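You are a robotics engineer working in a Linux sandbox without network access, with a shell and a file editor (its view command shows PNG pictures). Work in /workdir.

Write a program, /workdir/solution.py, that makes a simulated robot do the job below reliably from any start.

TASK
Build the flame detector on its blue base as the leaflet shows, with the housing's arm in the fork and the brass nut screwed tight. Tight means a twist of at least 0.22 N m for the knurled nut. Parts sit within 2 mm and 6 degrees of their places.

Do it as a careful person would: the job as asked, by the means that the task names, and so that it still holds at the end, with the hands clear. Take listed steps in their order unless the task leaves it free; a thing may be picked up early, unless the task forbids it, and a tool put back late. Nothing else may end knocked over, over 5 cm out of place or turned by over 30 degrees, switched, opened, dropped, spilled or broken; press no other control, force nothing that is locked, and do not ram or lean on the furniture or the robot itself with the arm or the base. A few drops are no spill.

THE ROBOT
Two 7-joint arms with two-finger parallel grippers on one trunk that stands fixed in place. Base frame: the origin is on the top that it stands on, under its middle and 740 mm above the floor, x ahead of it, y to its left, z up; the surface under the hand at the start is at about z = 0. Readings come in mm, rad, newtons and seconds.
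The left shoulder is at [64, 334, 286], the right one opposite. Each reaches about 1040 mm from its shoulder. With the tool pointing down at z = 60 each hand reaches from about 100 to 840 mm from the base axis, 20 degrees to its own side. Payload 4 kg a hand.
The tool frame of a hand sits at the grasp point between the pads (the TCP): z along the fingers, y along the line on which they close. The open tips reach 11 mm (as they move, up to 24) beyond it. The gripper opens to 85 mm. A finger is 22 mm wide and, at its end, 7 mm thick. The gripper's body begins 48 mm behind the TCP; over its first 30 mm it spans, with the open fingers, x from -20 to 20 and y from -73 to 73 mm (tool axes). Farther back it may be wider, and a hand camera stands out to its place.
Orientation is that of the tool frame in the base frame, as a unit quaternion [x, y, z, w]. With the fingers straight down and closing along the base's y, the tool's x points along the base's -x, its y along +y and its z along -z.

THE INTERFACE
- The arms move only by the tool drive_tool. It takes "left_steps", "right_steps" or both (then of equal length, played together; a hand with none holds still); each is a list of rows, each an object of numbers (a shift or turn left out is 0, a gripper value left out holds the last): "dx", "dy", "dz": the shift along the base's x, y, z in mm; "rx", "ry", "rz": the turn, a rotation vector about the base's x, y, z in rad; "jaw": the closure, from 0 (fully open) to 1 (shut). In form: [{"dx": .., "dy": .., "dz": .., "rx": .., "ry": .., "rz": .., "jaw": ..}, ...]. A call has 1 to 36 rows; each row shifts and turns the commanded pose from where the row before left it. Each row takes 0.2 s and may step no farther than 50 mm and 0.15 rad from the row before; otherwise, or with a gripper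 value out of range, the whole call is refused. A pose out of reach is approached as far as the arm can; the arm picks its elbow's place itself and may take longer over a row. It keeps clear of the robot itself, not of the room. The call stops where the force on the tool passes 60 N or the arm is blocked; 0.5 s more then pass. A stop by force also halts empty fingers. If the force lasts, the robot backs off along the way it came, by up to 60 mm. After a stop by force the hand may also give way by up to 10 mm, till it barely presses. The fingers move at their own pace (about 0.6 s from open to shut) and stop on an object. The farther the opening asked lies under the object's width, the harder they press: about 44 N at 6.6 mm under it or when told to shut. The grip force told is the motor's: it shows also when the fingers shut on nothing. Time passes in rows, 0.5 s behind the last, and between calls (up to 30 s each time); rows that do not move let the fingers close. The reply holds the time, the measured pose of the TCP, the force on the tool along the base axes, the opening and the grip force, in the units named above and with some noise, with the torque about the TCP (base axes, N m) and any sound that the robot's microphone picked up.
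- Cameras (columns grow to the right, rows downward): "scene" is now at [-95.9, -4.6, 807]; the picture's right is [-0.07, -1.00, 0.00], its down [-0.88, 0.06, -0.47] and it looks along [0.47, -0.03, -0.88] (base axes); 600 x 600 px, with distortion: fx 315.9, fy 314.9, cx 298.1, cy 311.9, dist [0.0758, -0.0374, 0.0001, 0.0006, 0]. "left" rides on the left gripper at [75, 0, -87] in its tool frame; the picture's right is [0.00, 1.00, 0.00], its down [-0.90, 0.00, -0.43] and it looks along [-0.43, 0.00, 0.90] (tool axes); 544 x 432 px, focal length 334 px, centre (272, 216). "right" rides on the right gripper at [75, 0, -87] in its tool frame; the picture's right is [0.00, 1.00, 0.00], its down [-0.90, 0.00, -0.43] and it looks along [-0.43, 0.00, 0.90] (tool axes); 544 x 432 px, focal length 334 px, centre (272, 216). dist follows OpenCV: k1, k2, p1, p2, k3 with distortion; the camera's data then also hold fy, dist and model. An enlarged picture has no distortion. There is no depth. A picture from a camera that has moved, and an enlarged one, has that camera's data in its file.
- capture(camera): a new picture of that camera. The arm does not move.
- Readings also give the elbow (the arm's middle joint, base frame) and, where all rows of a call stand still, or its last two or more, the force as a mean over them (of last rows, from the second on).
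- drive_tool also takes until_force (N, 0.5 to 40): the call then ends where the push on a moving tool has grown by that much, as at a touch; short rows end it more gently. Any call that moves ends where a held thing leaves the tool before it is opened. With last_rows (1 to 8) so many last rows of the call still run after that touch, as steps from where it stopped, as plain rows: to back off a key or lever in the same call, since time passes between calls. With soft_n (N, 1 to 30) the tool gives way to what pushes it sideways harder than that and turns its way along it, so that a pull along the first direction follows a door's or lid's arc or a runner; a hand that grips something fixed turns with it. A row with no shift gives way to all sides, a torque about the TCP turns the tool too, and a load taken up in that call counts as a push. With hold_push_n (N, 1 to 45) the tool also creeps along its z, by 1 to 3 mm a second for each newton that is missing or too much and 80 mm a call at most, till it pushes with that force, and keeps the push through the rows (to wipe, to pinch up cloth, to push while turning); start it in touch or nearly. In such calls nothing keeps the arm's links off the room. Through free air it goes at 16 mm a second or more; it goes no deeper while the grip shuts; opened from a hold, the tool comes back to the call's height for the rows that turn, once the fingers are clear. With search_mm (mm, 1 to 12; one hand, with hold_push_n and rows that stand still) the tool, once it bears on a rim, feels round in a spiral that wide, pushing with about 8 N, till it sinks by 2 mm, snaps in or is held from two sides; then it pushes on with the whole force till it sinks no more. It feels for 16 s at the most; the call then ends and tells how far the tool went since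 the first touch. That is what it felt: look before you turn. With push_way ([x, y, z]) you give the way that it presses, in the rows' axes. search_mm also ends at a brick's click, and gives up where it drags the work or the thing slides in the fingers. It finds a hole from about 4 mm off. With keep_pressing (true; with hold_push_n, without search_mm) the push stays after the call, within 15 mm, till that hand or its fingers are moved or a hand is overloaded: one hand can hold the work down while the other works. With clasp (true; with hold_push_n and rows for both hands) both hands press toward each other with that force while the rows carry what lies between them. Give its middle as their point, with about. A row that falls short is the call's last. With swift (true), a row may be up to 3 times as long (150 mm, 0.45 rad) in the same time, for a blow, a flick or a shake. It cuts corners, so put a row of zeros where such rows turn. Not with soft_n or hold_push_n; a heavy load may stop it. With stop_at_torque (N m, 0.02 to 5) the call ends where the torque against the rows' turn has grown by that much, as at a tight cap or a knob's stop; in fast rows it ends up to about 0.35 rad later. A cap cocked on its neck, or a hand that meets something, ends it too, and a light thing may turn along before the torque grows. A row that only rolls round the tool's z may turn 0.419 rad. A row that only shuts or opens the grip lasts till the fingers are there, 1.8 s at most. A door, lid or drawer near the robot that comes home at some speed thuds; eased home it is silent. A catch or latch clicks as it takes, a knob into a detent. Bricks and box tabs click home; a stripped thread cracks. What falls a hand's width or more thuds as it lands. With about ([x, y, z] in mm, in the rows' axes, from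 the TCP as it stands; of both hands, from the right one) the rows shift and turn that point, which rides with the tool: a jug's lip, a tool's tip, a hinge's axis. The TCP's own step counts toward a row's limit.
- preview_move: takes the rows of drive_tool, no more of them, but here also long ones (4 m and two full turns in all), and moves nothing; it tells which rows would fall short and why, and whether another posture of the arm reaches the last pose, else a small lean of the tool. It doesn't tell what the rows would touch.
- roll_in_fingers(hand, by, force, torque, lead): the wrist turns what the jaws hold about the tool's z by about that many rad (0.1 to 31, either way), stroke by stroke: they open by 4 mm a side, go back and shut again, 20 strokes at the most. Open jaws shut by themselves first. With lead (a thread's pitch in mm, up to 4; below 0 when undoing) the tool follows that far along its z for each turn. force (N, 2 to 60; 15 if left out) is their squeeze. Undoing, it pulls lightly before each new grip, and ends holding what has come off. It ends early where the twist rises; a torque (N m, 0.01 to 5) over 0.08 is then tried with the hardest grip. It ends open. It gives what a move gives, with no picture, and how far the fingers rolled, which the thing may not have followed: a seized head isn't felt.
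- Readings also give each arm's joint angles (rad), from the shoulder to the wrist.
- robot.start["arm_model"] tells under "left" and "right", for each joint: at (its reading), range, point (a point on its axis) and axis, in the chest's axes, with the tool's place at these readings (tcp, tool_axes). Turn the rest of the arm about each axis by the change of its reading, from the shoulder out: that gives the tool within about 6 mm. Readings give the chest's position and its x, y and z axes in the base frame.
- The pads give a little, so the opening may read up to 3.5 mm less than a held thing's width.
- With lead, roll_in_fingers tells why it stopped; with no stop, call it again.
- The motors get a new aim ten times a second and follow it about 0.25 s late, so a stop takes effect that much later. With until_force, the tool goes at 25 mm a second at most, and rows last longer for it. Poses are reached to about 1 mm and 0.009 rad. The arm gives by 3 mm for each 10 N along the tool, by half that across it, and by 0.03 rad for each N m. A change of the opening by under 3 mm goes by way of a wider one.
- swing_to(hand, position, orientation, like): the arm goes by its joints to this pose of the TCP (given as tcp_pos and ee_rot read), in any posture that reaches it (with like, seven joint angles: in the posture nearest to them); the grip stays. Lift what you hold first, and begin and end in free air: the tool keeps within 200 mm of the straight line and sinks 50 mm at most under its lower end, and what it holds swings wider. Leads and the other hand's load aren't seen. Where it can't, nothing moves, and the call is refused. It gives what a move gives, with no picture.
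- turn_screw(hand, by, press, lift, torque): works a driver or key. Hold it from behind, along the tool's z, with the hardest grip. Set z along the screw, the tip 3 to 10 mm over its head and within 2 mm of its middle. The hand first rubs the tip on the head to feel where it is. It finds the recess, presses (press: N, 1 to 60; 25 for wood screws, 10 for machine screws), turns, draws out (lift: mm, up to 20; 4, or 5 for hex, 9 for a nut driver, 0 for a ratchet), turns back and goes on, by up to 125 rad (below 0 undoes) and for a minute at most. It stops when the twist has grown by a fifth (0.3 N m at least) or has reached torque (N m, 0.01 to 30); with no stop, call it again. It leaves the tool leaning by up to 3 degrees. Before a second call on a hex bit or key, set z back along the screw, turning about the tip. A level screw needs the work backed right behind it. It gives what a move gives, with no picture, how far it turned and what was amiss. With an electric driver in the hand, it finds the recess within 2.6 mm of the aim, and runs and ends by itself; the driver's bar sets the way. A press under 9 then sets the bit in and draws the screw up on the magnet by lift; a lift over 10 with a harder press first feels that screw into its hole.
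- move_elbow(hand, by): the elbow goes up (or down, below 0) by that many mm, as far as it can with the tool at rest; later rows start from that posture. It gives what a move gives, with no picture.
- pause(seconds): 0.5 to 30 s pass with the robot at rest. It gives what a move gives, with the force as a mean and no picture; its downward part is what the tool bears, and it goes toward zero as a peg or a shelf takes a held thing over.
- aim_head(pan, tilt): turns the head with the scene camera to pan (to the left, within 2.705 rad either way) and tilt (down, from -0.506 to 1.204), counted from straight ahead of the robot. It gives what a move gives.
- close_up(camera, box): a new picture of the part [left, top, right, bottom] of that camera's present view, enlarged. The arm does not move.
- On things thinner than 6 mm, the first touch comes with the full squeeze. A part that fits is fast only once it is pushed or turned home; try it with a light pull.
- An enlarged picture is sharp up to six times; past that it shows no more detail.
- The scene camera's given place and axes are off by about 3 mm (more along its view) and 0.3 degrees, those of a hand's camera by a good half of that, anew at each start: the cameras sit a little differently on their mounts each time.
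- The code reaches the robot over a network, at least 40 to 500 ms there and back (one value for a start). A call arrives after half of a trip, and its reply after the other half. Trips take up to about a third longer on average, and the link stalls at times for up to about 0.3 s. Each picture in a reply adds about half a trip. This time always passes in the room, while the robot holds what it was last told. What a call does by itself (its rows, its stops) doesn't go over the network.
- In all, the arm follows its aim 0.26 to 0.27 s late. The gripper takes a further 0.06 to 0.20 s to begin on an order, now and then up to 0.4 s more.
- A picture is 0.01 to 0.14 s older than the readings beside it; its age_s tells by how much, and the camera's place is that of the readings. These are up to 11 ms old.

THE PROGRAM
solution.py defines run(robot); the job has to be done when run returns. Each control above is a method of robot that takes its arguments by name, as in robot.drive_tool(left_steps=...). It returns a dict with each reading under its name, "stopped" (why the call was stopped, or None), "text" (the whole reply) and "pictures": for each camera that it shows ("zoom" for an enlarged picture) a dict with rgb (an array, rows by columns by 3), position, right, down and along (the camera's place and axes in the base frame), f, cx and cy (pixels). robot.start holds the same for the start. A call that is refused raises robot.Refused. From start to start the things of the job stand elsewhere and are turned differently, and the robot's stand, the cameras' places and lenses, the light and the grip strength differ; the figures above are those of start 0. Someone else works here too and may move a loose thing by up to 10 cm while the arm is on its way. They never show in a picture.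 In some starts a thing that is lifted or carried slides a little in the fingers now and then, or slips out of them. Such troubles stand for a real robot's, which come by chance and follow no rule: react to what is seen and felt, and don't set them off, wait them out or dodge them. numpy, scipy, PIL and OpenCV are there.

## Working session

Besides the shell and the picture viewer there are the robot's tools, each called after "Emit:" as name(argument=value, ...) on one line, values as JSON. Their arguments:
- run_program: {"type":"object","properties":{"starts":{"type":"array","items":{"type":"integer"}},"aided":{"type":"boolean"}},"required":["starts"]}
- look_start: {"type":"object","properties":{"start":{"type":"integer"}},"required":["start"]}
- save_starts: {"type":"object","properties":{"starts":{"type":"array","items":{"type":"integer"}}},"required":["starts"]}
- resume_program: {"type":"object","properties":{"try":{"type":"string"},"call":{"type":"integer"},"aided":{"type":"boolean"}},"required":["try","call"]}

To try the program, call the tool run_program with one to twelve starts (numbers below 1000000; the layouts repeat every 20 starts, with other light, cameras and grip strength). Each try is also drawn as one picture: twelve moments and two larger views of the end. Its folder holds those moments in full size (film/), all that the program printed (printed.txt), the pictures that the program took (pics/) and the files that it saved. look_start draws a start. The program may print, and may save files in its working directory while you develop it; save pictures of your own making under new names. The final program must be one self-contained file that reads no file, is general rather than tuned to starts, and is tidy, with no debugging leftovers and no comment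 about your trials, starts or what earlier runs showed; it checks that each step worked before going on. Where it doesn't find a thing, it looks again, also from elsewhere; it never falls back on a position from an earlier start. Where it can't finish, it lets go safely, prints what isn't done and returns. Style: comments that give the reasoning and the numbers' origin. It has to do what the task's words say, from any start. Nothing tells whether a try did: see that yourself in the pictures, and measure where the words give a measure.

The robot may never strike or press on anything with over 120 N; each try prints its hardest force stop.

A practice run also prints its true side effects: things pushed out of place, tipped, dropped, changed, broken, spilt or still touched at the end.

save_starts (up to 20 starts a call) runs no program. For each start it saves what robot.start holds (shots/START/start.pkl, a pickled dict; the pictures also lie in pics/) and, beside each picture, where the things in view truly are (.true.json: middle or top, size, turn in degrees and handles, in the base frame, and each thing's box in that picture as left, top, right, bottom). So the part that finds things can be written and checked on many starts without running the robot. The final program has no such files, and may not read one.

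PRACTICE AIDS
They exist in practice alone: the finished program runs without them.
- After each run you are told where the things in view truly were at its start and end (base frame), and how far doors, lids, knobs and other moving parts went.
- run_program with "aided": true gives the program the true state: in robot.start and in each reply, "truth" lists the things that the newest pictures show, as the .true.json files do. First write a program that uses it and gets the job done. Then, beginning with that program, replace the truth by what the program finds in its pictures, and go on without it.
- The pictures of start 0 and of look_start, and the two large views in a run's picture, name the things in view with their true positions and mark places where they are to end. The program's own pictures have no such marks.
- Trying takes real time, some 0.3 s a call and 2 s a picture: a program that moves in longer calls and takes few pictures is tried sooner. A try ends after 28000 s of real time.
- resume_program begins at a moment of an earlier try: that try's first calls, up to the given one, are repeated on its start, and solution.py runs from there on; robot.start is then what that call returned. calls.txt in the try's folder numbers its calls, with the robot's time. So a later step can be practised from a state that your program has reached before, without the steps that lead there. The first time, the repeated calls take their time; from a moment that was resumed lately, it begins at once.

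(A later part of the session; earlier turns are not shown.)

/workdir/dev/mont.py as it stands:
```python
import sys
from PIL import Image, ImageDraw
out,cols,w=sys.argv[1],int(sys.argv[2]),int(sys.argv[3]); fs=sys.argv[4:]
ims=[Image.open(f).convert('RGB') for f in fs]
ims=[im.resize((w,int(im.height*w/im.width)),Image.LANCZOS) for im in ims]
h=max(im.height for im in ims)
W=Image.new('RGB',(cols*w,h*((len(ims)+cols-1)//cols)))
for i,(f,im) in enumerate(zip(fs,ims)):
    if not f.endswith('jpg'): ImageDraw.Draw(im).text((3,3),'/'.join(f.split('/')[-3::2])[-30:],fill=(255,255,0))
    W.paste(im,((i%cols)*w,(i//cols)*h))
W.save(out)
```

```bash
cd /workdir && sed -n 200,560p src/p7_job.py
```

```text
        if match.share < .4:
            raise Trouble('the views of the base do not agree')
        hand.fix = inv(given) @ views[0].camera
        self.follow_base(match.pose)

    def sight(self, hand, part, point, radius, floors):
        """The part within radius of point, resting at one of those heights; None if it is not there."""
        view = hand.look(point, radius + part.reach)
        screens, small = hand.fingers() + self.solids(), view.reduced(2 / view.scale(point))
        matches = [rest_level(recognise(part, view, small, point, radius, z, ANYHOW, screens, 8), [view], screens)
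                   for z in floors]
        matches = [m for m in matches if convincing(m) and not self.on_socket(m) and
                   rate(part, m.pose, view, screens, fresh=True).share > FAINT]
        if not matches:
            return None
        match = max(matches, key=lambda m: m.score * m.share)
        match.views = [view]
        for other in set(self.needed()) - {part}:  # a ring's edges also fit a tube's flange, but the tube's fit better
            rival = recognise(other, view, small, match.middle, 12, floors[0], ANYHOW, screens, 3)
            if convincing(rival) and rival.score > match.score and covers(rival, view, [match.middle]):
                self.note(rival)
                return None
        return self.note(match)

    def forget(self, point):
        self.loose = [m for m in self.loose if np.linalg.norm((m.middle - point)[:2]) > 12]

    def note(self, match):
        """Enters a hand camera's match in place of whatever was thought to be there."""
        self.forget(match.middle)
        self.loose.insert(0, match)
        return match

    def guesses(self, part):
        """Where the part may be: the survey's matches and, if those failed before, what a sweep with a hand shows."""
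        yield from [m for m in self.loose + self.doubtful if m.part is part and not self.on_socket(m)][:4]
        if self.missed is not None:
            grid = [np.array([x, y, 10.]) for x in (110, 240, 370, 490) for y in range(-420, 421, 140)]
            for point in [self.base.middle, *sorted(grid, key=lambda p: np.linalg.norm(p - self.missed))]:
                if (hand := self.visit(point, 130)) and (match := self.sight(hand, part, point, 85, [6])):
                    yield match

    def find(self, part):
        """The part, as a hand camera sees it from near by."""
        places = []
        for guess in self.guesses(part):
            if hand := self.visit(guess.middle, 85):
                places.append(guess.middle)
                self.loose, self.doubtful = ([m for m in some if m is not guess] for some in (self.loose, self.doubtful))
                if match := self.sight(hand, part, guess.middle, 16, [floor_at(guess.middle, [self.base, *self.fixtures])]):
                    self.missed = None
                    return match
                if self.missed is None and guess.share > .55:  # it was there, so the survey is out of date
                    break
        self.missed, self.strayed = [*places, self.base.middle][0], True
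        raise Trouble(f'the {part.name} is not where it was seen')

    def find_strayed(self, step):
        """The step's part, if it has been left in or on what is built so far."""
        point = apply(self.base.pose, (0, 0, step.entry))
        if not (hand := self.visit(point, 85)):
            raise Trouble('the base cannot be looked at')
        return self.inspect(hand, step) or self.sight(hand, step.part, point, 35,
                                                      [step.seat, *np.arange(PLATE_TOP, self.top() + 6, 13)])

    def check(self, hand, thing):
        """Measures the thing again from where the hand is now."""
        view = hand.look(thing.middle, thing.part.reach + 8)
        screens = hand.fingers() + self.solids()
        views = thing.views[-1:] + [view]
        match = rest_level(refit(thing.part, thing.pose, views, FREE, screens), views, screens)
        if match.share < SEEN:
            raise Trouble(f'the {thing.part.name} is no longer where it was seen')
        thing.pose, thing.views = match.pose, views

    def check_load(self, hand):
        """Measures how the part sits in the fingers."""
        part, tool = hand.load.part, hand.pose
        if not hand.holding:
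            raise Trouble(f'the {part.name} is not in the fingers')
        T = tool @ hand.load.pose
        match = spot_held(part, T, hand.look(apply(T, part.middle), part.reach + 14), tool, hand.fingers())
        if match.share < FAINT:
            raise Trouble(f'the {part.name} cannot be made out in the fingers')
        hand.load = Match(part, inv(tool) @ match.pose)

    def aim_at(self, hand, step):
        """Moves the detector's model to where its guide for this step is seen: the arms and the play add 3 mm."""
        bulk = BASE if step.guide is BASE else HOUSING  # large enough to be sure of; a small guide only refines that
        view = hand.look(apply(self.base.pose, (0, 0, step.entry - 8)), 60 if bulk is BASE else 42)
        for part in dict.fromkeys((bulk, step.guide)):
            screens = hand.fingers() + self.solids(part)
            if hand.load:
                screens += placed(hand.load.part.solids, hand.pose @ hand.load.pose)
            T = next(m.pose for m in self.stack() if m.part is part)
            match = spot_near(part, T, view, screens, 5 if part is bulk else 1, LEVEL)
            moved = (match.pose - T)[:2, 3]
            if part is bulk and match.share < FAINT:
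                raise Trouble('the base is not where it was')
            if part is bulk or match.share > SEEN and np.linalg.norm(moved) < 2:
                self.base.pose = match.pose if part is BASE else shift(*moved) @ self.base.pose

    def inspect(self, hand, step, z=None):
        """The step's part if it is seen in its place (or at height z), else None."""
        part, T = step.part, self.base.pose @ shift(z=z or step.seat)
        view, screens = hand.look(apply(T, part.middle), part.reach + 12), self.solids() + hand.fingers()
        if part is not HOUSING:
            T = spun(part, spot_near(part.plain, T, view, screens, 4, LEVEL).pose, view, screens)
        match = refit(part, T, [view], (1.5, 1.5, 3, .1, .1, .1), screens, leaps=(1.5, 1.5, 3, 0, 0, 0))
        return match if rate(part, match.pose, view, screens, fresh=True).share > SEEN and self.seated(step, match) else None

    def in_mouth(self, match):
        return match.part is RING and np.linalg.norm((match.middle - self.base.middle)[:2]) < 7 and 72 < match.middle[2] < 100

    def seated(self, step, match):
        """Whether the match is at the step's seat. One view gives heights to 2 mm; a part that sticks leans, or is 4 too high."""
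        T = inv(self.base.pose) @ match.pose
        if step is STEPS[2] and self.in_mouth(match) and abs(T[2, 2]) > .7:  # if it lies askew, the tube presses it flat
            return match.middle[2] < RIM - 5
        low = NUT_HOME if step.part is NUT else step.seat  # the nut may be on its way down the thread
        return (np.hypot(*T[:2, 3]) < 5 and low - 3 < T[2, 3] < step.seat + 3 and tilt(T) < .1 and
                (step.part is not HOUSING or abs(heading(T[:3, 0])) < .1))

    # -- taking and putting

    def landings(self, hand, step, grip, cloud, give=0.):
        """The ways to put the step's part in, at each spin that looks as in the leaflet."""
        seats = [self.base.pose @ shift(z=step.seat) @ spin(a) for a in around(step.part.folds or 12)]
        return list(landings(hand, step.part, grip, seats, step.latest + give - step.seat, cloud))

    def plan(self, step, thing):
        """The hand and grip that take the thing straight to its place, or else at least off its spot; None if none do."""
        hands, cloud = self.costs(thing.middle), self.cloud(thing)
        at_base = nearby(cloud, self.base.middle)

        def to_seat(hand, grip):
            return min((f[0] for f in self.landings(hand, step, grip, at_base)), default=np.inf)

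        def to_mat(hand, grip):
            return min((f[0] for f in leans(righted(Match(thing.part, inv(grip))))), default=np.inf)

        return (len(self.tried) % 4 < 3 and choose_grip(hands, thing, cloud, to_seat, self.tried) or
                choose_grip(hands, thing, cloud, to_mat, self.tried))

    def shove(self, thing):
        """Pushes a part that the fingers cannot get round away from what it lies against."""
        stroke = choose_shove(self.costs(thing.middle), thing, self.cloud(thing))
        if not stroke:
            raise Trouble(f'the {thing.part.name} can be neither gripped nor pushed where it is')
        hand, start, end = stroke
        self.travel(hand, shift(z=BACK) @ start, opening=1)
        hand.settle(shift(z=20) @ start, 1)
        if not hand.feel(start, 4, 3):
            hand.feel(end, 5, 3)
        hand.move(shift(z=40) @ hand.pose, 10)
        thing.pose = shift(*.6 * (end - start)[:3, 3]) @ thing.pose

    def touch_rim(self, step, turns, opening):
        """Lowers the finger tips on to the housing's rim, turned by one of the turns; gives the hand."""
        hand = next(h for h in self.hands if not h.parked)
        rim = shift(*self.base.pose[:2, 3], RIM + tip_reach(opening))
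        goal = self.easiest(hand, [rim @ spin(a) @ DOWN for a in turns])
        self.travel(hand, shift(z=30) @ goal, opening)
        self.aim_at(hand, step)
        goal[:2, 3] = self.base.pose[:2, 3]
        hand.settle(shift(z=18) @ goal)
        hand.feel(shift(z=-2.5) @ goal, 6, 1.5)
        return hand

    def press(self, step):
        """A ring that is let go in the housing's mouth may cock there; the finger tips push it down level with the rim."""
        self.let_go(self.touch_rim(step, around(12), 14.5))  # at that opening they pass the tube and bear on the ring

    def fish(self, step, ring):
        """A ring that falls into the housing stands on edge, 2.5 mm proud of the rim; the finger tips pinch it there."""
        hand = self.touch_rim(step, heading(ring.pose[:3, 2]) + around(2) + np.pi / 2, 18)
        below_tips = shift(z=tip_reach(RING.height) + 9) @ pose(turn((np.pi / 2, 0, 0)))
        self.lift(hand, Match(RING, below_tips @ shift(*-RING.middle)), RING.height, UP)
        self.set_down(hand)

    def pick(self, hand, thing, grip):
        part, (width, middle) = thing.part, span(thing.part, grip)
        self.tried.append((hand, thing.pose @ grip))
        if hand.fix is None:
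            self.calibrate(hand)
        self.travel(hand, thing.pose @ grip @ shift(z=-BACK), width + SPARE + 6)
        self.check(hand, thing)
        near = shift(z=max(apply(inv(grip), part.skin)[:, 2].min() - tip_reach(width) - 6, -BACK))
        hand.move(thing.pose @ grip @ near, opening=width + SPARE)
        hand.settle(thing.pose @ grip @ near, 1, 2)
        for _ in range(3):  # the nearest view is the best, so the grip follows it
            goal = thing.pose @ grip
            if hand.feel(goal, 5, 4):
                raise Trouble(f'the fingers touched something on their way to the {part.name}')
            hand.settle(goal, .7, .5)
            self.check(hand, thing)
            if np.linalg.norm((thing.pose @ grip - goal)[:3, 3]) < 1.8:
                break
        held = inv(hand.pose) @ thing.pose
        self.lift(hand, Match(part, shift(y=-apply(held, middle)[1]) @ held), width,
                  thing.pose[:3, 2] if tilt(thing.pose) < .2 else UP)  # along its axis, as it may stand in a socket

    def lift(self, hand, load, width, way):
        """Shuts the fingers on the load, which is given in the tool frame, and lifts it that way."""
        hand.jaws(max(width - 9, 2))  # 6.6 mm under the width give the full squeeze, and the pads yield about 2
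        self.forget(apply(hand.pose, load.middle))
        hand.load = righted(load)
        hand.go(hand.path(shift(*30 * way) @ hand.aim, 10))
        self.check_load(hand)

    def let_go(self, hand):
        """Opens and backs off along the fingers, far enough to see the part clear of them."""
        if hand.reading('gripper_force') > 5:
            hand.jaws(hand.opening + SPARE + 1)
        hand.load = None
        hand.move(hand.aim @ shift(z=-28), 8)
        hand.move(hand.aim @ shift(z=-20), opening=70 if lowest(hand.aim, hand_boxes(70)).min() > 50 else None)

    def set_down(self, hand):
        """Puts the load on a free place of the mat."""
        goal = choose_rest(hand, self.hands, self.cloud())
        if goal is None:
            raise Trouble(f'there is no room to put the {hand.load.part.name} down')
        self.travel(hand, shift(z=40) @ goal)
        hand.feel(shift(z=-1.5) @ goal, 4, 3)
        put = Match(hand.load.part, hand.pose @ hand.load.pose)
        self.let_go(hand)
        self.note(put)
        self.strayed, self.tried = False, []

    def insert(self, hand, step):
        """Puts the load in its place, or so far into its guide that it slides home; False if it is held badly for that."""
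        part, top = step.part, self.top()

        def tool(z):
            return self.base.pose @ shift(z=z - step.seat) @ seat @ inv(hand.load.pose)

        def deep_enough():
            return (hand.pose @ hand.load.pose)[2, 3] < min(step.latest + .9, step.seat + short + 2.5)

        for _ in range(4):
            held = hand.load.pose
            if not (options := self.landings(hand, step, inv(held), nearby(self.cloud(), self.base.middle), .9)):
                return False
            _, seat, short = min(options, key=lambda o: o[0] + .3 * abs(hand.roll_to(o[1] @ inv(held))))
            seat = inv(self.base.pose) @ seat
            self.strayed = True
            self.travel(hand, tool(top + HOVER))
            self.check_load(hand)
            if np.abs(apply(hand.load.pose, part.skin) - apply(held, part.skin)).max() > 3:  # it slid on the way
                continue
            self.aim_at(hand, step)
            hand.settle(tool(max(top, step.entry + 9) + 3), .8)
            if not hand.feel(tool(step.entry + 2.5), 6, 3):
                hand.settle(tool(step.entry + 2.5), .4)
                if not hand.feel(tool(step.seat + short - 1.3), 8, 1.5) and short:
                    hand.settle(tool((hand.pose @ hand.load.pose)[2, 3]), .6, 9)  # it is to drop, so it should hang true
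            if hand.holding and not deep_enough():  # it stands on a rim, so the hand feels round for the hole
                hand.call('drive_tool', **{f'{hand.name}_steps': [{}]}, hold_push_n=18, search_mm=3, push_way=[0, 0, -1])
                hand.aim = hand.pose
            if not hand.holding:
                raise Trouble(f'the {part.name} left the fingers')
            if deep_enough():
                self.let_go(hand)
                return True
            hand.move(shift(z=top + 14 - (hand.pose @ hand.load.pose)[2, 3]) @ hand.pose, 6)
        raise Trouble(f'the {part.name} does not go in')

    def screw(self, step, nut):
        """Runs the nut down its thread and tightens it; gives the nut as it is seen afterwards."""
        hand = next(h for h in self.hands if not h.parked)
        height = min(nut.pose[2, 3], step.seat)
        grip = self.easiest(hand, [shift(*nut.pose[:2, 3], height) @ spin(a) @ grips(NUT)[0][1] for a in around(12)])
        self.travel(hand, grip @ shift(z=-40), opening=56)
        hand.settle(grip @ shift(z=-18), 1)
        if hand.feel(grip, 5, 4):
            raise Trouble('the fingers touched something on their way to the nut')
        hand.settle(grip)
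        tight = False
        for _ in range(6):  # it is tight once the twist rises with hardly any turn
            reply = hand.call('roll_in_fingers', hand=hand.name, by=31, force=15, torque=TIGHT, lead=LEAD)
            height -= LEAD * reply['fingers rolled'] / (2 * np.pi)
            if tight := 'torque asked' in (reply['stopped'] or '') and abs(reply['fingers rolled']) < .3:
                break
        if tight and height > NUT_HOME + 3:  # tight too early, so it is cocked: it is undone for the next try
            hand.call('roll_in_fingers', hand=hand.name, by=-12, force=30, lead=-LEAD)
            tight = False
        self.let_go(hand)
        nut = self.inspect(hand, step, NUT_HOME)
        if not (tight and nut and nut.pose[2, 3] < NUT_HOME + 2.5):
            raise Trouble('the nut is not screwed home')
        return nut

    def build(self, step):
        """One try at the step: it ends with the part in place, or moved to where it can be gripped better."""
        thing = self.find_strayed(step) if self.strayed else None
        self.strayed = thing is not None and thing.share > .6  # a doubtful match is gone for only once
        if not (thing and self.seated(step, thing)):
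            thing = thing or self.find(step.part)
            if self.in_mouth(thing) and abs(thing.pose[2, 2]) <= .7 and thing.middle[2] < RIM:
                return self.fish(step, thing)
            if not (choice := self.plan(step, thing)):
                return self.press(step) if self.in_mouth(thing) else self.shove(thing)
            hand, grip = choice
            self.pick(hand, thing, grip)
            if not self.insert(hand, step):
                return self.set_down(hand)
            if not (thing := self.inspect(hand, step)) and step.part is RING:
                self.press(step)
                thing = self.inspect(hand, step)
            if not thing:
                return None  # the next try looks where it has got to
        self.forget(thing.middle)
        if step.part is NUT:
            thing = self.screw(step, thing)
        z = NUT_HOME if step.part is NUT else step.seat
        self.built.append(Match(step.part, shift(z=z) @ spin(heading((inv(self.base.pose) @ thing.pose)[:3, 0]))))
        self.strayed, self.tried = False, []

    def recover(self):
        """Frees the hands and looks at the table anew."""
        for hand in self.hands if self.base else ():
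            hand.aim = hand.pose
            if hand.holding:
                hand.move(shift(z=25) @ hand.aim, 6)
                self.set_down(hand)
            elif not hand.parked:
                self.let_go(hand)
        self.survey()

    def leave(self):
        """Lowers whatever is still held till it touches, lets go, and takes the hands away."""
        for hand in self.hands:
            with suppress(Trouble):
                if hand.holding:
                    hand.feel(shift(z=-lowest(hand.pose, with_load(hand)).min()) @ hand.pose, 4, 5)
                    self.let_go(hand)
                self.park(hand)

    def run(self):
        last = 'the table has not been looked at'
        troubled = True
        for _ in range(TRIES):
            try:
                if troubled:
                    self.recover()
                troubled = False
                self.build(STEPS[len(self.built)])
            except Exception as trouble:  # whatever it was, the hands are freed and the table is looked at anew
                troubled, last = True, str(trouble)
            if not self.needed():
                break
        self.leave()
        if self.needed():
            print(f'Not done: {", ".join(part.name for part in self.needed())}. The last trouble: {last}.')
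        else:
            print('The detector is built and its nut is tight.')


def run(robot):
    Job(robot).run()
```

```bash
cd /workdir && cat dev/trace_tail.py dev/sab_tail.py /tmp/cfg.py lg.sh ev.sh; W=200 ./lg.sh 022_start55 | tail -90
```

```text
# ======== development tracing (not part of the final program)
import time, pickle, traceback, sys
from PIL import Image
np.set_printoptions(precision=1, suppress=True, linewidth=200)
_log = open('log.txt', 'w', buffering=1)
_n = [0, 0]
def L(*a): print(*a, file=_log)
def _P(T): return '%s t%.1f h%.0f' % (T[:3, 3], np.degrees(min(tilt(T), np.pi - tilt(T))), np.degrees(heading(T[:3, 0])))
class _Spy:
    def __init__(s, r): s._r = r
    def __getattr__(s, k):
        f = getattr(s._r, k)
        if k in ('start', 'Refused'): return f
        def g(**a):
            _n[0] += 1
            r = f(**a)
            if k == 'preview_move' and 'fall short' in r['text']: L('   PREVIEW', r['text'][:230].replace('\n', ' '))
            if r.get('truth'): s.truth = r['truth']
            if r.get('sound') or 'sound' in r['text'].lower() or 'leant' in r['text']: L('   TEXT', [l for l in r['text'].split('\n') if 'sound' in l.lower() or 'leant' in l])
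            return r
        return g
_call = Hand.call
def _c(self, control, **a):
    rows = a.get(self.name + '_steps', [])
    aim = self.aim
    r = _call(self, control, **a)
    if 'until_force' in a or r['stopped'] or control != 'drive_tool' or (len(rows) == 1 and 'dx' not in rows[0]) or np.abs(self.reading('ft_force')).max() > 4.5: L('  #%d t%.0f %s %s n%d %s -> %s err %s rot %.1f F %s op %.1f gf %.0f q3 %.2f q7 %.2f %s' % (_n[0], r['t'], self.name[0], control[:5], len(rows), {k: v for k, v in a.items() if k in ('until_force', 'by', 'torque', 'search_mm')} or '', _P(self.pose), self.pose[:3, 3] - aim[:3, 3], np.degrees(np.linalg.norm(rotvec(self.pose @ inv(aim)))), np.array(self.reading('ft_force')), self.opening, self.reading('gripper_force'), self.reading('joint angles')[2], self.reading('joint angles')[6], (r['stopped'] or '')[:90]))
    if control == 'roll_in_fingers' and not globals().get('_keys'): globals()['_keys'] = 1; L([k for k in r if not k.startswith(('left', 'right'))])
    if control not in ('drive_tool', 'swing_to') or 'out of reach' in r['text'] or 'search_mm' in a: L('     ', ' '.join(l for l in r['text'].split('\n') if not l.startswith(('left_', 'right_', 'chest', 'head', 't:')))[:600])
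    return r
Hand.call = _c
_settle = Hand.settle
def _s(self, goal, *a):
    n = _n[0]; _settle(self, goal, *a)
    L('  #%d settle x%d %s err %s q3 %.2f q7 %.2f' % (_n[0], _n[0] - n, _P(self.pose), self.pose[:3, 3] - goal[:3, 3], self.reading('joint angles')[2], self.reading('joint angles')[6]))
Hand.settle = _s
_look = Hand.look; _views = [None]
def _l(self, *a):
    _views[0] = _look(self, *a); return _views[0]
Hand.look = _l
_fit = fit
_depth = [0]
def _draw(part, T, view, screens, text):
    im = view.rgb.copy()
    for u in view.project(outline(placed(part.solids, T), view.eye, edge_gap(part), screens)[0]): cv2.circle(im, (int(u[0] * 4 - 2), int(u[1] * 4 - 2)), 3, (255, 0, 0), -1, cv2.LINE_AA, 2)
    _n[1] += 1
    cv2.putText(im, '%d %s' % (_n[1], text), (3, 16), 0, .55, (255, 255, 0), 1)
    Image.fromarray(im).save('v%03d.jpg' % _n[1], quality=88)
def _traced(_fit):
    def _f(part, T, views, spread=FREE, screens=(), *a, **k):
        _depth[0] += 1
        try: m = _fit(part, T, views, spread, screens, *a, **k)
        finally: _depth[0] -= 1
        who = sys._getframe(1).f_code.co_name
        if not _depth[0] and who != 'rest_level':
            _draw(part, m.pose, views[-1], screens, '%s %.2f' % (who, m.share))
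            L('   v%d %s %s sh %.2f sc %.0f %s moved %s' % (_n[1], who, part.name.split()[-1], m.share, m.score, _P(m.pose), m.pose[:3, 3] - T[:3, 3]))
        return m
    return _f
fit = _traced(fit); refit = _traced(refit)
_sn = spot_near
def spot_near(part, T, view, screens, *a):
    _depth[0] += 1
    try: m = _sn(part, T, view, screens, *a)
    finally: _depth[0] -= 1
    who = sys._getframe(1).f_code.co_name
    if who != 'inspect' and not _depth[0]:
        _draw(part, m.pose, view, screens, '%s %.2f' % (who, m.share)); L('   v%d %s %s sh %.2f %s moved %s' % (_n[1], who.replace('calibrate', 'spot_base'), part.name.split()[-1], m.share, _P(m.pose), m.pose[:3, 3] - T[:3, 3]))
    return m
_sh = spot_held
def spot_held(part, T, view, tool, fingers):
    _depth[0] += 1
    try: m = _sh(part, T, view, tool, fingers)
    finally: _depth[0] -= 1
    _draw(part, m.pose, view, fingers, 'held %.2f' % m.share); L('   v%d held sh %.2f %s moved %s' % (_n[1], m.share, _P(m.pose), m.pose[:3, 3] - T[:3, 3]))
    return m
def _quiet(f, show=False):
    def g(*a, **k):
        _depth[0] += 1; t0 = time.process_time()
        try: r = f(*a, **k)
        finally: _depth[0] -= 1
        if show and not _depth[0] and (a[4] == 16 or convincing(r)):
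            _draw(r.part, r.pose, a[1], (), 'recognise %.2f' % r.share)
            L('   recognise v%d %s sh %.2f sc %.0f %s tilt %.0f' % (_n[1], r.part.name, r.share, r.score, _P(r.pose), np.degrees(tilt(r.pose))))
        return r
    return g
recognise = _quiet(recognise, True); spot_fixtures = _quiet(spot_fixtures); spot_parts = _quiet(spot_parts)
def _wrap(name):
    f = getattr(Job, name)
    def g(self, *a, **k):
        t0 = time.process_time()
        if name not in ('travel', 'lift', 'touch_rim', 'check', 'sight', 'check_load', 'aim_at'): L('>', name, *[getattr(getattr(x, 'part', x), 'name', '') for x in a])
        try: r = f(self, *a, **k)
        except Exception as t:
            if not hasattr(t, 'told'):
                t.told = 1; L('!! TROUBLE in', name, t)
                if not isinstance(t, Trouble): L('Error', ''.join(l for l in traceback.format_exc().splitlines(True) if l.startswith('  File') and ' in g' not in l or not l.startswith(' '))); print('EXCEPTION', repr(t)[:100])
            raise
        if name == 'inspect' and len(self.built) < 6 and r:  # would the next part be seen falsely?
            self.built.append(Match(r.part, inv(self.base.pose) @ r.pose)); look = a[0].look; a[0].look = lambda *_: _views[0]; L('   (false test)')
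            try: L('   FALSE POSITIVE') if f(self, a[0], STEPS[len(self.built)]) else 0
            finally: self.built.pop(); del a[0].look
        if name == 'survey':
            for m in [self.base] + self.loose: L('   ', m.part.name, '%.2f %.0f' % (m.share, m.score), _P(m.pose))
        if name == 'calibrate': L('    fix', a[0].fix[:3, 3], np.degrees(rotvec(a[0].fix)) * 10, _P(self.base.pose))
        if name == 'check_load': L('    load', _P(a[0].load.pose))
        if time.process_time() - t0 > 3 and name != 'build': L('   (%s cpu %.0f)' % (name, time.process_time() - t0))
        return r
    setattr(Job, name, g)
for _k in [k for k, v in vars(Job).items() if callable(v) and k not in ('__init__', 'run', 'stack', 'solids', 'cloud', 'top', 'needed', 'route', 'easiest', 'seated', 'on_socket', 'costs', 'note', 'guesses', 'landings', 'let_go', 'vantages', 'follow_base', 'park', 'visit', 'forget', 'in_mouth')]: _wrap(_k)
_cg = choose_grip
def choose_grip(*a, **k):
    t0 = time.process_time(); r = _cg(*a, **k)
    L('   grip', r and (r[0].name, _P(r[1]), 'world', _P(a[1].pose @ r[1])), 'cpu %.1f' % (time.process_time() - t0))
    return r
_run = globals().get('run')
def run(robot):
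    spy = _Spy(robot)
    try: (_run or (lambda r: Job(r).run()))(spy)
    except Exception:
        tb = ''.join(l for l in traceback.format_exc().splitlines(True) if l.startswith('  File') and ' in g' not in l or not l.startswith(' ')); L(tb); print(tb[-150:])
    L('calls', _n[0], 'cpu', time.process_time())


# ======== fault injection for development
_rng = [None]; _done = {}
_aim = Job.aim_at
def _sab_aim(self, hand, step):
    _aim(self, hand, step)
    if _rng[0] is None: _rng[0] = np.random.default_rng(int(abs(self.robot.start['left_tcp_pos'][0] * 10)))
    k, rng = len(self.built), _rng[0]
    if not hand.load: return
    n = _done[k] = _done.get(k, 0) + 1
    mode = SAB.get(k, '')[n - 1:n]
    a = rng.uniform(0, 7); way = np.array([np.cos(a), np.sin(a), 0])
    if mode == 'd':  # drop from the hover
        d = rng.uniform(0, 4); hand.settle(shift(*(d * way - UP * rng.uniform(0, 25))) @ hand.pose, 1)
        L('SAB drop', d); hand.jaws(hand.opening + 12); raise Trouble('sabotage drop')
    if mode == 'o':  # aim off
        L('SAB offset', 2.8 * way); self.base.pose = shift(*2.8 * way) @ self.base.pose
Job.aim_at = _sab_aim
import os
SAB = {65: {0:'d',2:'d',3:'o',4:'o'}, 63: {2:'dd',5:'d'}}.get(int(os.getcwd().split('start')[-1]), {})
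TRIES = 18
#!/bin/sh
# lg.sh RUN [from pattern]: compact log; V=1 keeps settle lines
sed -n "/${2:-.}/,\$p" $(ls -d /workdir/runs/$1* | head -1)/log.txt | grep -v "${V:+^NOTHING}${V:-settle x\|^    load\|spot_base\| swing \|^> find\|^> inspect\|^> plan\|cpu [0-9]*)$}" | sed 's/\[ */[/g; s/ *\]/]/g; s/  */ /g; s/\. / /g; s/{.until_force.: \([0-9]*\)}/uf\1/; s/ drive n/ n/; s/ q3 [-0-9.]* q7 [-0-9.]*//; s/ rot [0-9.]*//' | cut -c1-${W:-170}
#!/bin/sh
# ev.sh RUNDIR-prefix: events only (troubles, steps, big forces, stops)
for d in /workdir/runs/$1*; do echo "== $d"; python3 - $d <<'P'
import sys,re
out=[]
for l in open(sys.argv[1]+'/log.txt'):
    l=re.sub(r' +',' ',l.strip()).replace('[ ','[')
    f=re.search(r'F \[([^\]]*)\]',l); F=max(abs(float(x)) for x in f.group(1).split()) if f else 0
    if l.startswith('> build'): out.append('\n'+l.split()[-1]+':')
    elif l.startswith('!!'): out.append('!!'+re.sub('stopped in row|; the commanded.*|the |arm was ','',l[14:])+';')
    elif l.startswith(('> set_down','> shove','> press','> fish','> find_strayed','> survey','> screw')): out.append(l.split()[1])
    elif l.startswith('grip'): 
        m=re.search(r"'(\w)\w+', '\[.*?\] t([\d.]+).*\] t([\d.]+)",l); out.append('%s%d/%d'%(m.group(1),float(m.group(2)),float(m.group(3))) if m else 'none')
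    elif 'FALSE POS' in l or l.startswith(('TEXT','File','calls','SAB')) or 'Error' in l: out.append(l[:130])
    elif l.startswith('PREVIEW'): out.append('pv') if out[-1]!='pv' else 0
    elif F>9: out.append('F%d@%s'%(F,l.split()[0]))
    elif l.startswith('#') and 'stopped' in l: out.append('stop@'+l.split()[0])
    elif 'fingers rolled:' in l: out.append('r'+l.split()[2][:4])
    elif re.match(r'v\d+ (inspect|held|aim_at|check)',l):
        sh=float(re.search(r'sh ([\d.]+)',l).group(1)); mv=max(abs(float(x)) for x in re.search(r'moved \[([^\]]*)',l).group(1).split())
        if 'false test' not in prev and (sh<.58 or mv>3): out.append('%s:%s%.2f/%.1f'%(l.split()[0],l.split()[1][:4],sh,mv))
    prev=l if not l.startswith('>') else prev if 'prev' in dir() else ''
print(' '.join(out).replace(' \n',' | '))
P
done
 v60 held sh 0.70 [302.6 -69.1 140.2] t0.1 h12 moved [0 0.5 -0.1]
 v61 aim_at housing sh 0.65 [302.6 -70.2 40.] t0.0 h100 moved [-0.3 -0.5 0.1]
 v62 aim_at tube sh 0.79 [302.6 -69.5 68.3] t0.0 h102 moved [-0 0.7 0.]
 #264 t372 l n4 uf6 -> [304.4 -71.8 136.3] t0.6 h64 err [0.8 -0.7 -0.2] F [0 -0.1 0.1] op 21.4 gf 24 
 #266 t376 l n12 uf8 -> [303.3 -70.3 119.9] t0.9 h64 err [-0.3 0.8 1.4] F [-0.6 1 4.2] op 21.4 gf 24 
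 #267 t377 l n1 -> [303.3 -70.3 119.9] t1.0 h64 err [-0.3 0.8 1.4] F [-0.7 0.6 0.1] op 32.0 gf 0 
 v63 inspect chimney sh 0.77 sc 152 [302.6 -68.7 89.9] t0.1 h103 moved [-0 -0.1 -0.1]
 (false test)
 v64 inspect nut sh 0.25 sc -14 [305.3 -73.9 86.2] t7.8 h102 moved [0.3 -2.7 0.2]
> build knurled nut
 recognise v65 knurled nut sh 0.89 sc 183 [342.9 120.5 8.3] t0.2 h70 tilt 0
 grip ('left', '[0 0 25.2] t0.0 h2', 'world', '[342.9 120.5 33.4] t0.0 h72') cpu 0.2
> pick left knurled nut 
 v66 check nut sh 0.86 sc 171 [342.9 120.3 8.3] t0.3 h70 moved [0 -0.2 0.1]
 #278 t389 l n5 uf5 -> [343.3 120.6 34.1] t0.1 h72 err [0.3 0.2 0.7] F [0.8 0.4 0.1] op 50.9 gf 0 
 v67 check nut sh 0.78 sc 166 [343.1 120.3 8.5] t0.1 h70 moved [0.1 -0 0.3]
 #281 t391 l n1 -> [343.3 120 33.2] t0.4 h71 err [0.3 -0.4 -0.2] F [0 -0.4 0.5] op 41.5 gf 23 
 v68 held sh 0.81 [342.4 120.3 39.5] t0.3 h70 moved [-1.3 0.1 0.3]
> insert left knurled nut
 v69 held sh 0.80 [301.8 -70.2 155.] t0.3 h42 moved [-0.6 -0.1 -0.1]
 v70 aim_at housing sh 0.40 [301.9 -71.1 40.] t0.0 h103 moved [-0.7 -1.6 0.]
!! TROUBLE in aim_at the base is not where it was
> recover
> set_down left
 #291 t404 l n14 uf4 -> [162.6 -60.5 25.6] t0.2 h30 err [1.2 0.5 2.2] F [-1.2 0.1 0.8] op 41.5 gf 22 stopped in row 14 (left hand): the force on the tool changed by as much as was asked; the 
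 #292 t406 l n1 -> [162.7 -60.5 25.5] t0.2 h30 err [0.1 0 -0.1] F [0.2 0.5 0.4] op 52.0 gf 0 
> survey
 base 0.54 428 [302.1 -70.8 0.] t0.0 h102
 knurled nut 0.79 146 [160.2 -60.1 2.1] t0.7 h165
> build knurled nut
 recognise v71 knurled nut sh 0.92 sc 180 [162.3 -61.7 0.4] t0.3 h-0 tilt 0
 grip ('right', '[0 0 25.2] t0.0 h-5', 'world', '[162.2 -61.8 25.4] t0.0 h-5') cpu 0.6
> pick right knurled nut 
 v72 check nut sh 0.89 sc 173 [162.2 -61.8 0.3] t0.2 h-0 moved [-0 0 0.1]
 #320 t438 r n5 uf5 -> [160.7 -62 25.7] t0.3 h-5 err [-1.5 -0.2 0.3] F [0.1 0.3 -0.4] op 50.6 gf 0 
 v73 check nut sh 0.04 sc -61 [162.1 -61.7 0.3] t0.2 h-0 moved [-0.1 0.1 0.1]
!! TROUBLE in check the knurled nut is no longer where it was seen
> recover
> survey
 base 0.54 430 [302.1 -70.8 0.] t0.0 h102
 knurled nut 0.73 104 [104.8 -30.5 0.4] t2.6 h169
> build knurled nut
 recognise v74 knurled nut sh 0.83 sc 152 [105.7 -31.5 0.2] t0.4 h-1 tilt 0
 grip ('right', '[3 -0.2 24.9] t10.0 h-4', 'world', '[108.7 -31.8 25.1] t10.0 h-5') cpu 1.3
> pick right knurled nut 
 v75 check nut sh 0.81 sc 164 [105.9 -31.5 0.3] t0.2 h-1 moved [0.1 -0 0.2]
 #352 t474 r n6 uf5 -> [108.8 -31.4 26.4] t10.0 h-5 err [-0.2 0.4 1.3] F [0.3 0.2 -0.4] op 50.9 gf 0 
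 v76 check nut sh 0.78 sc 158 [106.3 -31.5 0.5] t0.2 h-1 moved [0.3 0 0.3]
 #357 t478 r n1 -> [109.7 -31.4 24.8] t10.0 h-5 err [0.7 0.4 -0.3] F [-0.4 -0.5 -0.3] op 42.1 gf 25 
 v77 held sh 0.80 [106.3 -30.3 30.9] t0.2 h-1 moved [0 -0.3 0.2]
> insert right knurled nut
 v78 held sh 0.81 [302.3 -70.8 156.4] t0.2 h13 moved [0 -0.4 -1.]
 v79 aim_at housing sh 0.41 [303.1 -72.3 40.] t0.0 h102 moved [1 -1.5 0.]
!! TROUBLE in aim_at the base is not where it was
> recover
> set_down right
 #368 t493 r n14 uf4 -> [160.7 -56 25.3] t9.8 h60 err [-0.4 0.6 1.2] F [0.7 -0.2 1.2] op 41.7 gf 24 
 #369 t495 r n1 -> [160.9 -55.8 24.4] t9.8 h60 err [-0.2 0.8 0.3] F [0.1 0.8 0.7] op 52.5 gf 0 
> survey
 base 0.54 428 [302.1 -70.8 0.] t0.0 h102
 knurled nut 0.77 139 [157.6 -58.5 1.2] t1.2 h166
> build knurled nut
 recognise v80 knurled nut sh 0.92 sc 175 [159.3 -59.9 0.2] t0.1 h1 tilt 0
 grip ('right', '[0 0 25.2] t0.0 h-4', 'world', '[159.3 -59.9 25.4] t0.0 h-3') cpu 0.6
> pick right knurled nut 
 v81 check nut sh 0.89 sc 172 [159.3 -59.9 0.3] t0.3 h1 moved [-0 0 0.2]
 #397 t529 r n5 uf5 -> [159.4 -61.2 23.7] t0.4 h-3 err [0 -1.3 -1.8] F [0.1 -0.3 0.1] op 51.0 gf 0 
 v82 check nut sh 0.79 sc 157 [159.3 -59.8 0.4] t0.1 h1 moved [-0 0.2 0.2]
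 #400 t532 r n1 -> [159.5 -59.8 25.6] t0.4 h-3 err [0.1 0.1 0.1] F [0.5 -0.6 -0.7] op 42.0 gf 24 
 v83 held sh 0.81 [160 -59.4 30.] t0.2 h1 moved [0 -0.6 0.3]
> insert right knurled nut
 v84 held sh 0.79 [301.4 -70.7 157.3] t0.2 h12 moved [-0.2 0 -0.1]
 v85 aim_at housing sh 0.47 [303.9 -72.1 40.] t0.0 h100 moved [1.8 -1.4 -0.]
 v86 aim_at chimney sh 0.68 [303.8 -70.5 89.9] t0.0 h103 moved [-0.1 1.6 -0.2]
 #409 t540 r n5 uf6 -> [305.1 -69.5 134.] t0.2 h8 err [1.2 0.5 -1.2] F [-0.3 -0.8 -0.8] op 42.0 gf 23 
 #412 t546 r n17 uf8 -> [304.1 -70.2 113.4] t0.5 h9 err [0.2 -0.2 3.5] F [0.4 -1.9 0.5] op 42.0 gf 23 stopped in row 17 (right hand): the force on the tool changed by as much as was asked; the
 #413 t547 r n1 -> [304.1 -67.9 113.5] t0.5 h9 err [0 2.3 0.1] F [-0.3 1 -0.5] op 53.0 gf 0 
 v87 inspect nut sh 0.82 sc 111 [304.1 -72.8 85.5] t0.5 h102 moved [-0.2 0 -0.3]
> screw knurled nut knurled nut
 #421 t556 r n5 uf5 -> [305.1 -72.9 110.7] t0.2 h0 err [1 -0.1 -0.] F [-0.1 -0.2 -0.3] op 56.3 gf 0 
 #426 t625 r roll_ n0 {'by': 31, 'torque': 0.32} -> [302 -72.1 107.6] t0.7 h-179 err [-2.1 0.7 -3.1] F [-0.2 -0.2 0.5] op 62.9 gf 0 
['stopped', 'text', 't', 'chest position', 'chest axes', 'head pan, tilt', 'fingers rolled', 'strokes', 'pictures']
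 fingers rolled: 15.708 strokes: 6
 #427 t664 r roll_ n0 {'by': 31, 'torque': 0.32} -> [302.4 -72.9 106.7] t0.7 h7 err [0.4 -0.8 -0.9] F [-0.2 0.4 0.6] op 62.1 gf 0 the twist at the wrist rose to the torque asked for
 fingers rolled: 3.805 strokes: 4 stopped: the twist at the wrist rose to the torque asked for
 #428 t676 r roll_ n0 {'by': 31, 'torque': 0.32} -> [302.6 -72.8 106.6] t0.6 h0 err [0.2 0.1 -0.1] F [0.1 0 0.2] op 61.5 gf 0 the twist at the wrist rose to the torque asked for
 fingers rolled: 0.017 strokes: 2 stopped: the twist at the wrist rose to the torque asked for
 v88 inspect nut sh 0.82 sc 111 [303.1 -72.8 82.1] t0.3 h102 moved [0.1 0 0.4]
> leave
calls 434 cpu 92.615200063
```

View /workdir/runs/022_start55/film.png

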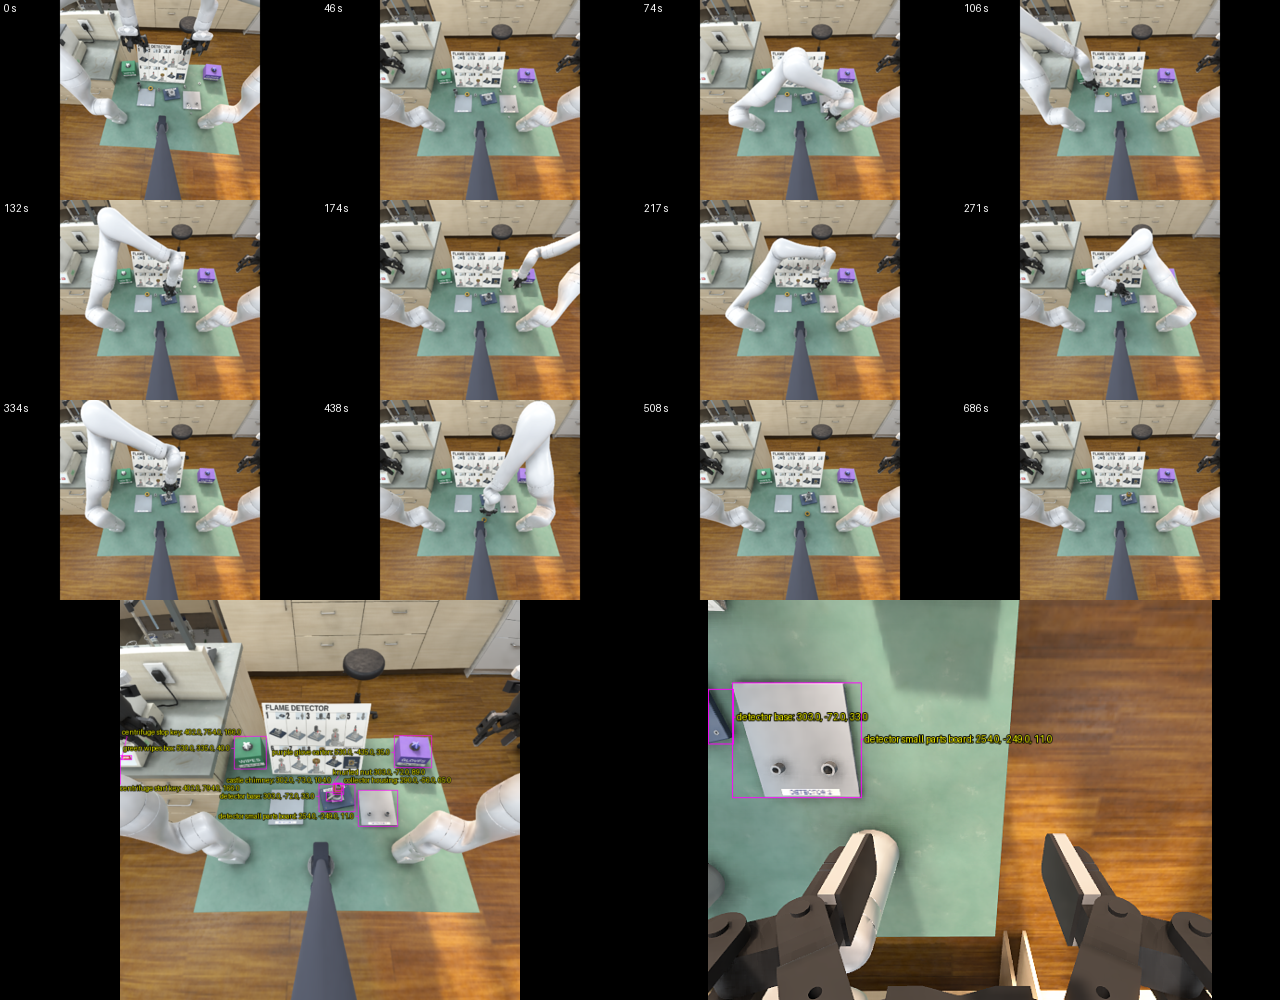

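```bash
cd /workdir && W=150 ./lg.sh 022_start55 | grep -n "housing\|build" | head -40; R=runs/022_start55; python3 dev/mont.py m.png 4 400 $R/v019.jpg $R/v021.jpg $R/v061.jpg $R/v063.jpg $R/v070.jpg $R/v079.jpg $R/v085.jpg $R/v088.jpg
```

```text
6: housing 0.53 126 [372.5 217.9 -0.8] t0.6 h-175
11:> build flame jet
31: v12 inspect housing sh 0.08 sc -62 [298.8 -70.7 41.6] t5.8 h101 moved [-3 0.1 1.8]
32:> build housing
33: recognise v13 housing sh 0.71 sc 186 [370.9 227.8 0.5] t0.2 h-178 tilt 0
35:> pick left housing 
36: v14 check housing sh 0.70 sc 183 [371 227.9 0.7] t0.2 h-178 moved [0.1 0 0.7]
38: v15 check housing sh 0.73 sc 190 [371 227.8 0.4] t0.1 h-175 moved [0.1 -0 0.2]
41:> insert left housing
49: v21 inspect housing sh 0.70 sc 188 [302.6 -70.7 40.5] t0.3 h100 moved [0.5 0.5 0.8]
52:> build insulator ring
66: v32 aim_at housing sh 0.61 [303.7 -71.6 40.] t0.0 h100 moved [0.3 0.9 0.1]
73:> build collector tube
87:> build collector tube
98: v44 aim_at housing sh 0.70 [303.6 -70.7 39.7] t0.0 h101 moved [-0.1 0.9 -0.3]
105:> build insulator ring
116: v52 aim_at housing sh 0.65 [302.8 -70.4 40.] t0.0 h102 moved [-0.8 0.3 0.1]
124:> build castle chimney
135: v61 aim_at housing sh 0.65 [302.6 -70.2 40.] t0.0 h100 moved [-0.3 -0.5 0.1]
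143:> build knurled nut
154: v70 aim_at housing sh 0.40 [301.9 -71.1 40.] t0.0 h103 moved [-0.7 -1.6 0.]
163:> build knurled nut
175:> build knurled nut
186: v79 aim_at housing sh 0.41 [303.1 -72.3 40.] t0.0 h102 moved [1 -1.5 0.]
195:> build knurled nut
206: v85 aim_at housing sh 0.47 [303.9 -72.1 40.] t0.0 h100 moved [1.8 -1.4 -0.]
```

View /workdir/m.png

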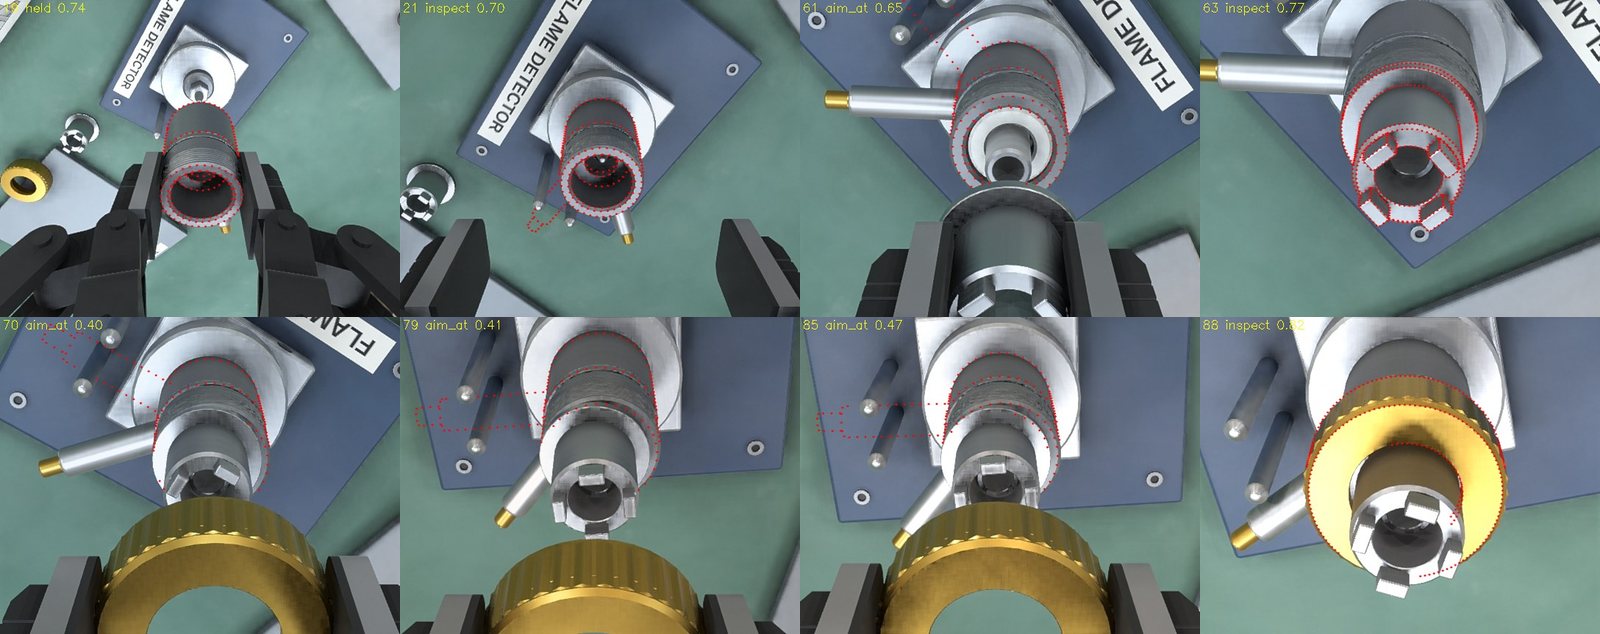

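```bash
cd /workdir && W=150 ./lg.sh 022_start55 | sed -n 32,51p; R=runs/022_start55; python3 dev/mont.py m.png 4 400 $R/v013.jpg $R/v014.jpg $R/v015.jpg $R/v016.jpg; ls $R/pics | head -40
```

```text
> build housing
 recognise v13 housing sh 0.71 sc 186 [370.9 227.8 0.5] t0.2 h-178 tilt 0
 grip ('left', '[0 0 54.8] t0.0 h176', 'world', '[370.8 227.8 54.8] t0.0 h-2') cpu 0.0
> pick left housing 
 v14 check housing sh 0.70 sc 183 [371 227.9 0.7] t0.2 h-178 moved [0.1 0 0.7]
 #68 t109 l n7 uf5 -> [370 226.8 54.1] t0.4 h-2 err [-0.9 -1.1 -0.8] F [0.3 0.2 -0.3] op 42.3 gf 0 
 v15 check housing sh 0.73 sc 190 [371 227.8 0.4] t0.1 h-175 moved [0.1 -0 0.2]
 #71 t112 l n1 -> [371.2 227.9 54.5] t0.3 h-2 err [0.3 0 -0.4] F [1 0.4 0.1] op 32.7 gf 29 
 v16 held sh 0.65 [371.5 229.4 30.] t0.1 h-175 moved [0.6 1.2 -0.1]
> insert left housing
 v17 held sh 0.65 [298.5 -71.9 107.9] t3.6 h103 moved [-1.3 -1.2 -0.6]
 v18 held sh 0.64 [303.6 -71.2 107.3] t0.5 h62 moved [-0.2 -0.1 -0.3]
 v19 held sh 0.74 [301.8 -71.2 105.9] t0.4 h100 moved [0.5 0.4 -0.1]
 v20 aim_at base sh 0.80 [302.1 -71.1 -0.3] t0.0 h102 moved [0.2 -0.3 -0.1]
 #86 t127 l n6 uf6 -> [303.2 -73 111.1] t3.6 h-44 err [-0.4 -0.7 -0.5] F [0.5 0.2 -1.9] op 31.7 gf 27 
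 #90 t132 l n12 uf8 -> [304.8 -72.3 95.4] t4.0 h-43 err [1.2 0 1.6] F [-0.9 -0.8 4.1] op 31.7 gf 27 
 #91 t134 l n1 -> [304.7 -72.3 95.3] t4.0 h-43 err [1.1 0 1.5] F [-0.3 0.2 0.1] op 41.2 gf 0 
 v21 inspect housing sh 0.70 sc 188 [302.6 -70.7 40.5] t0.3 h100 moved [0.5 0.5 0.8]
 (false test)
 v22 inspect ring sh 0.37 sc 4 [304.5 -71.9 69.8] t2.1 h102 moved [1 -0.2 -2.3]
000_left.json
000_left.png
000_right.json
000_right.png
000_scene.json
000_scene.png
008_scene.json
008_scene.png
009_zoom.json
009_zoom.png
010_zoom.json
010_zoom.png
011_zoom.json
011_zoom.png
012_zoom.json
012_zoom.png
013_zoom.json
013_zoom.png
014_zoom.json
014_zoom.png
015_zoom.json
015_zoom.png
016_zoom.json
016_zoom.png
017_zoom.json
017_zoom.png
018_zoom.json
018_zoom.png
019_zoom.json
019_zoom.png
020_zoom.json
020_zoom.png
024_zoom.json
024_zoom.png
028_zoom.json
028_zoom.png
032_zoom.json
032_zoom.png
035_zoom.json
035_zoom.png
```

View /workdir/m.png

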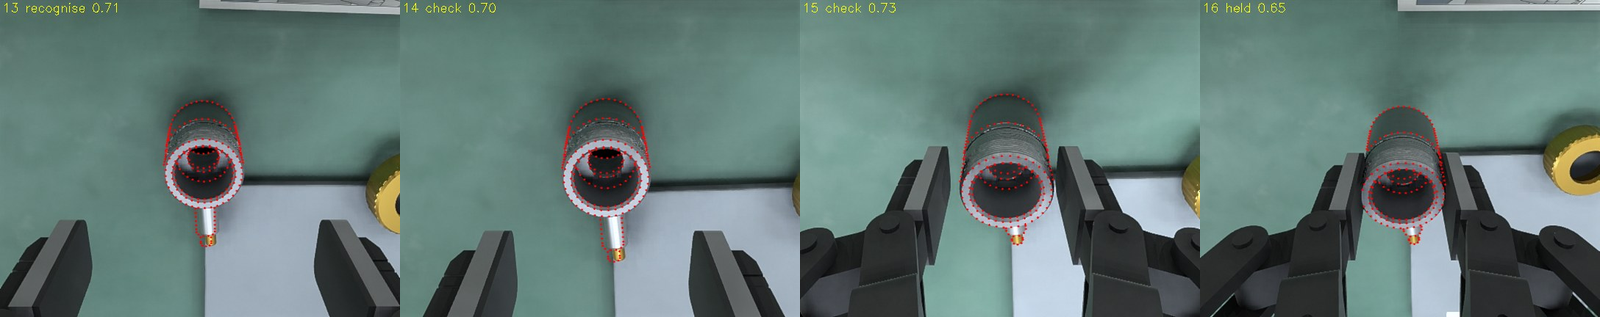

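```bash
cd /workdir && R=runs/022_start55; python3 dev/mont.py m.png 3 500 $R/v017.jpg $R/v018.jpg $R/v019.jpg; grep -n "load \[" $R/log.txt | sed -n 3,7p
```

```text
69:    load [ 0.2 -1.3 54.3] t0.2 h173
73:    load [ 1.3  0.2 54.9] t3.7 h173
76:    load [ 1.5  0.4 55.3] t3.7 h-147
79:    load [ 1.5 -0.3 55.3] t3.7 h-146
115:    load [-0.7  0.5 25.3] t0.5 h26
```

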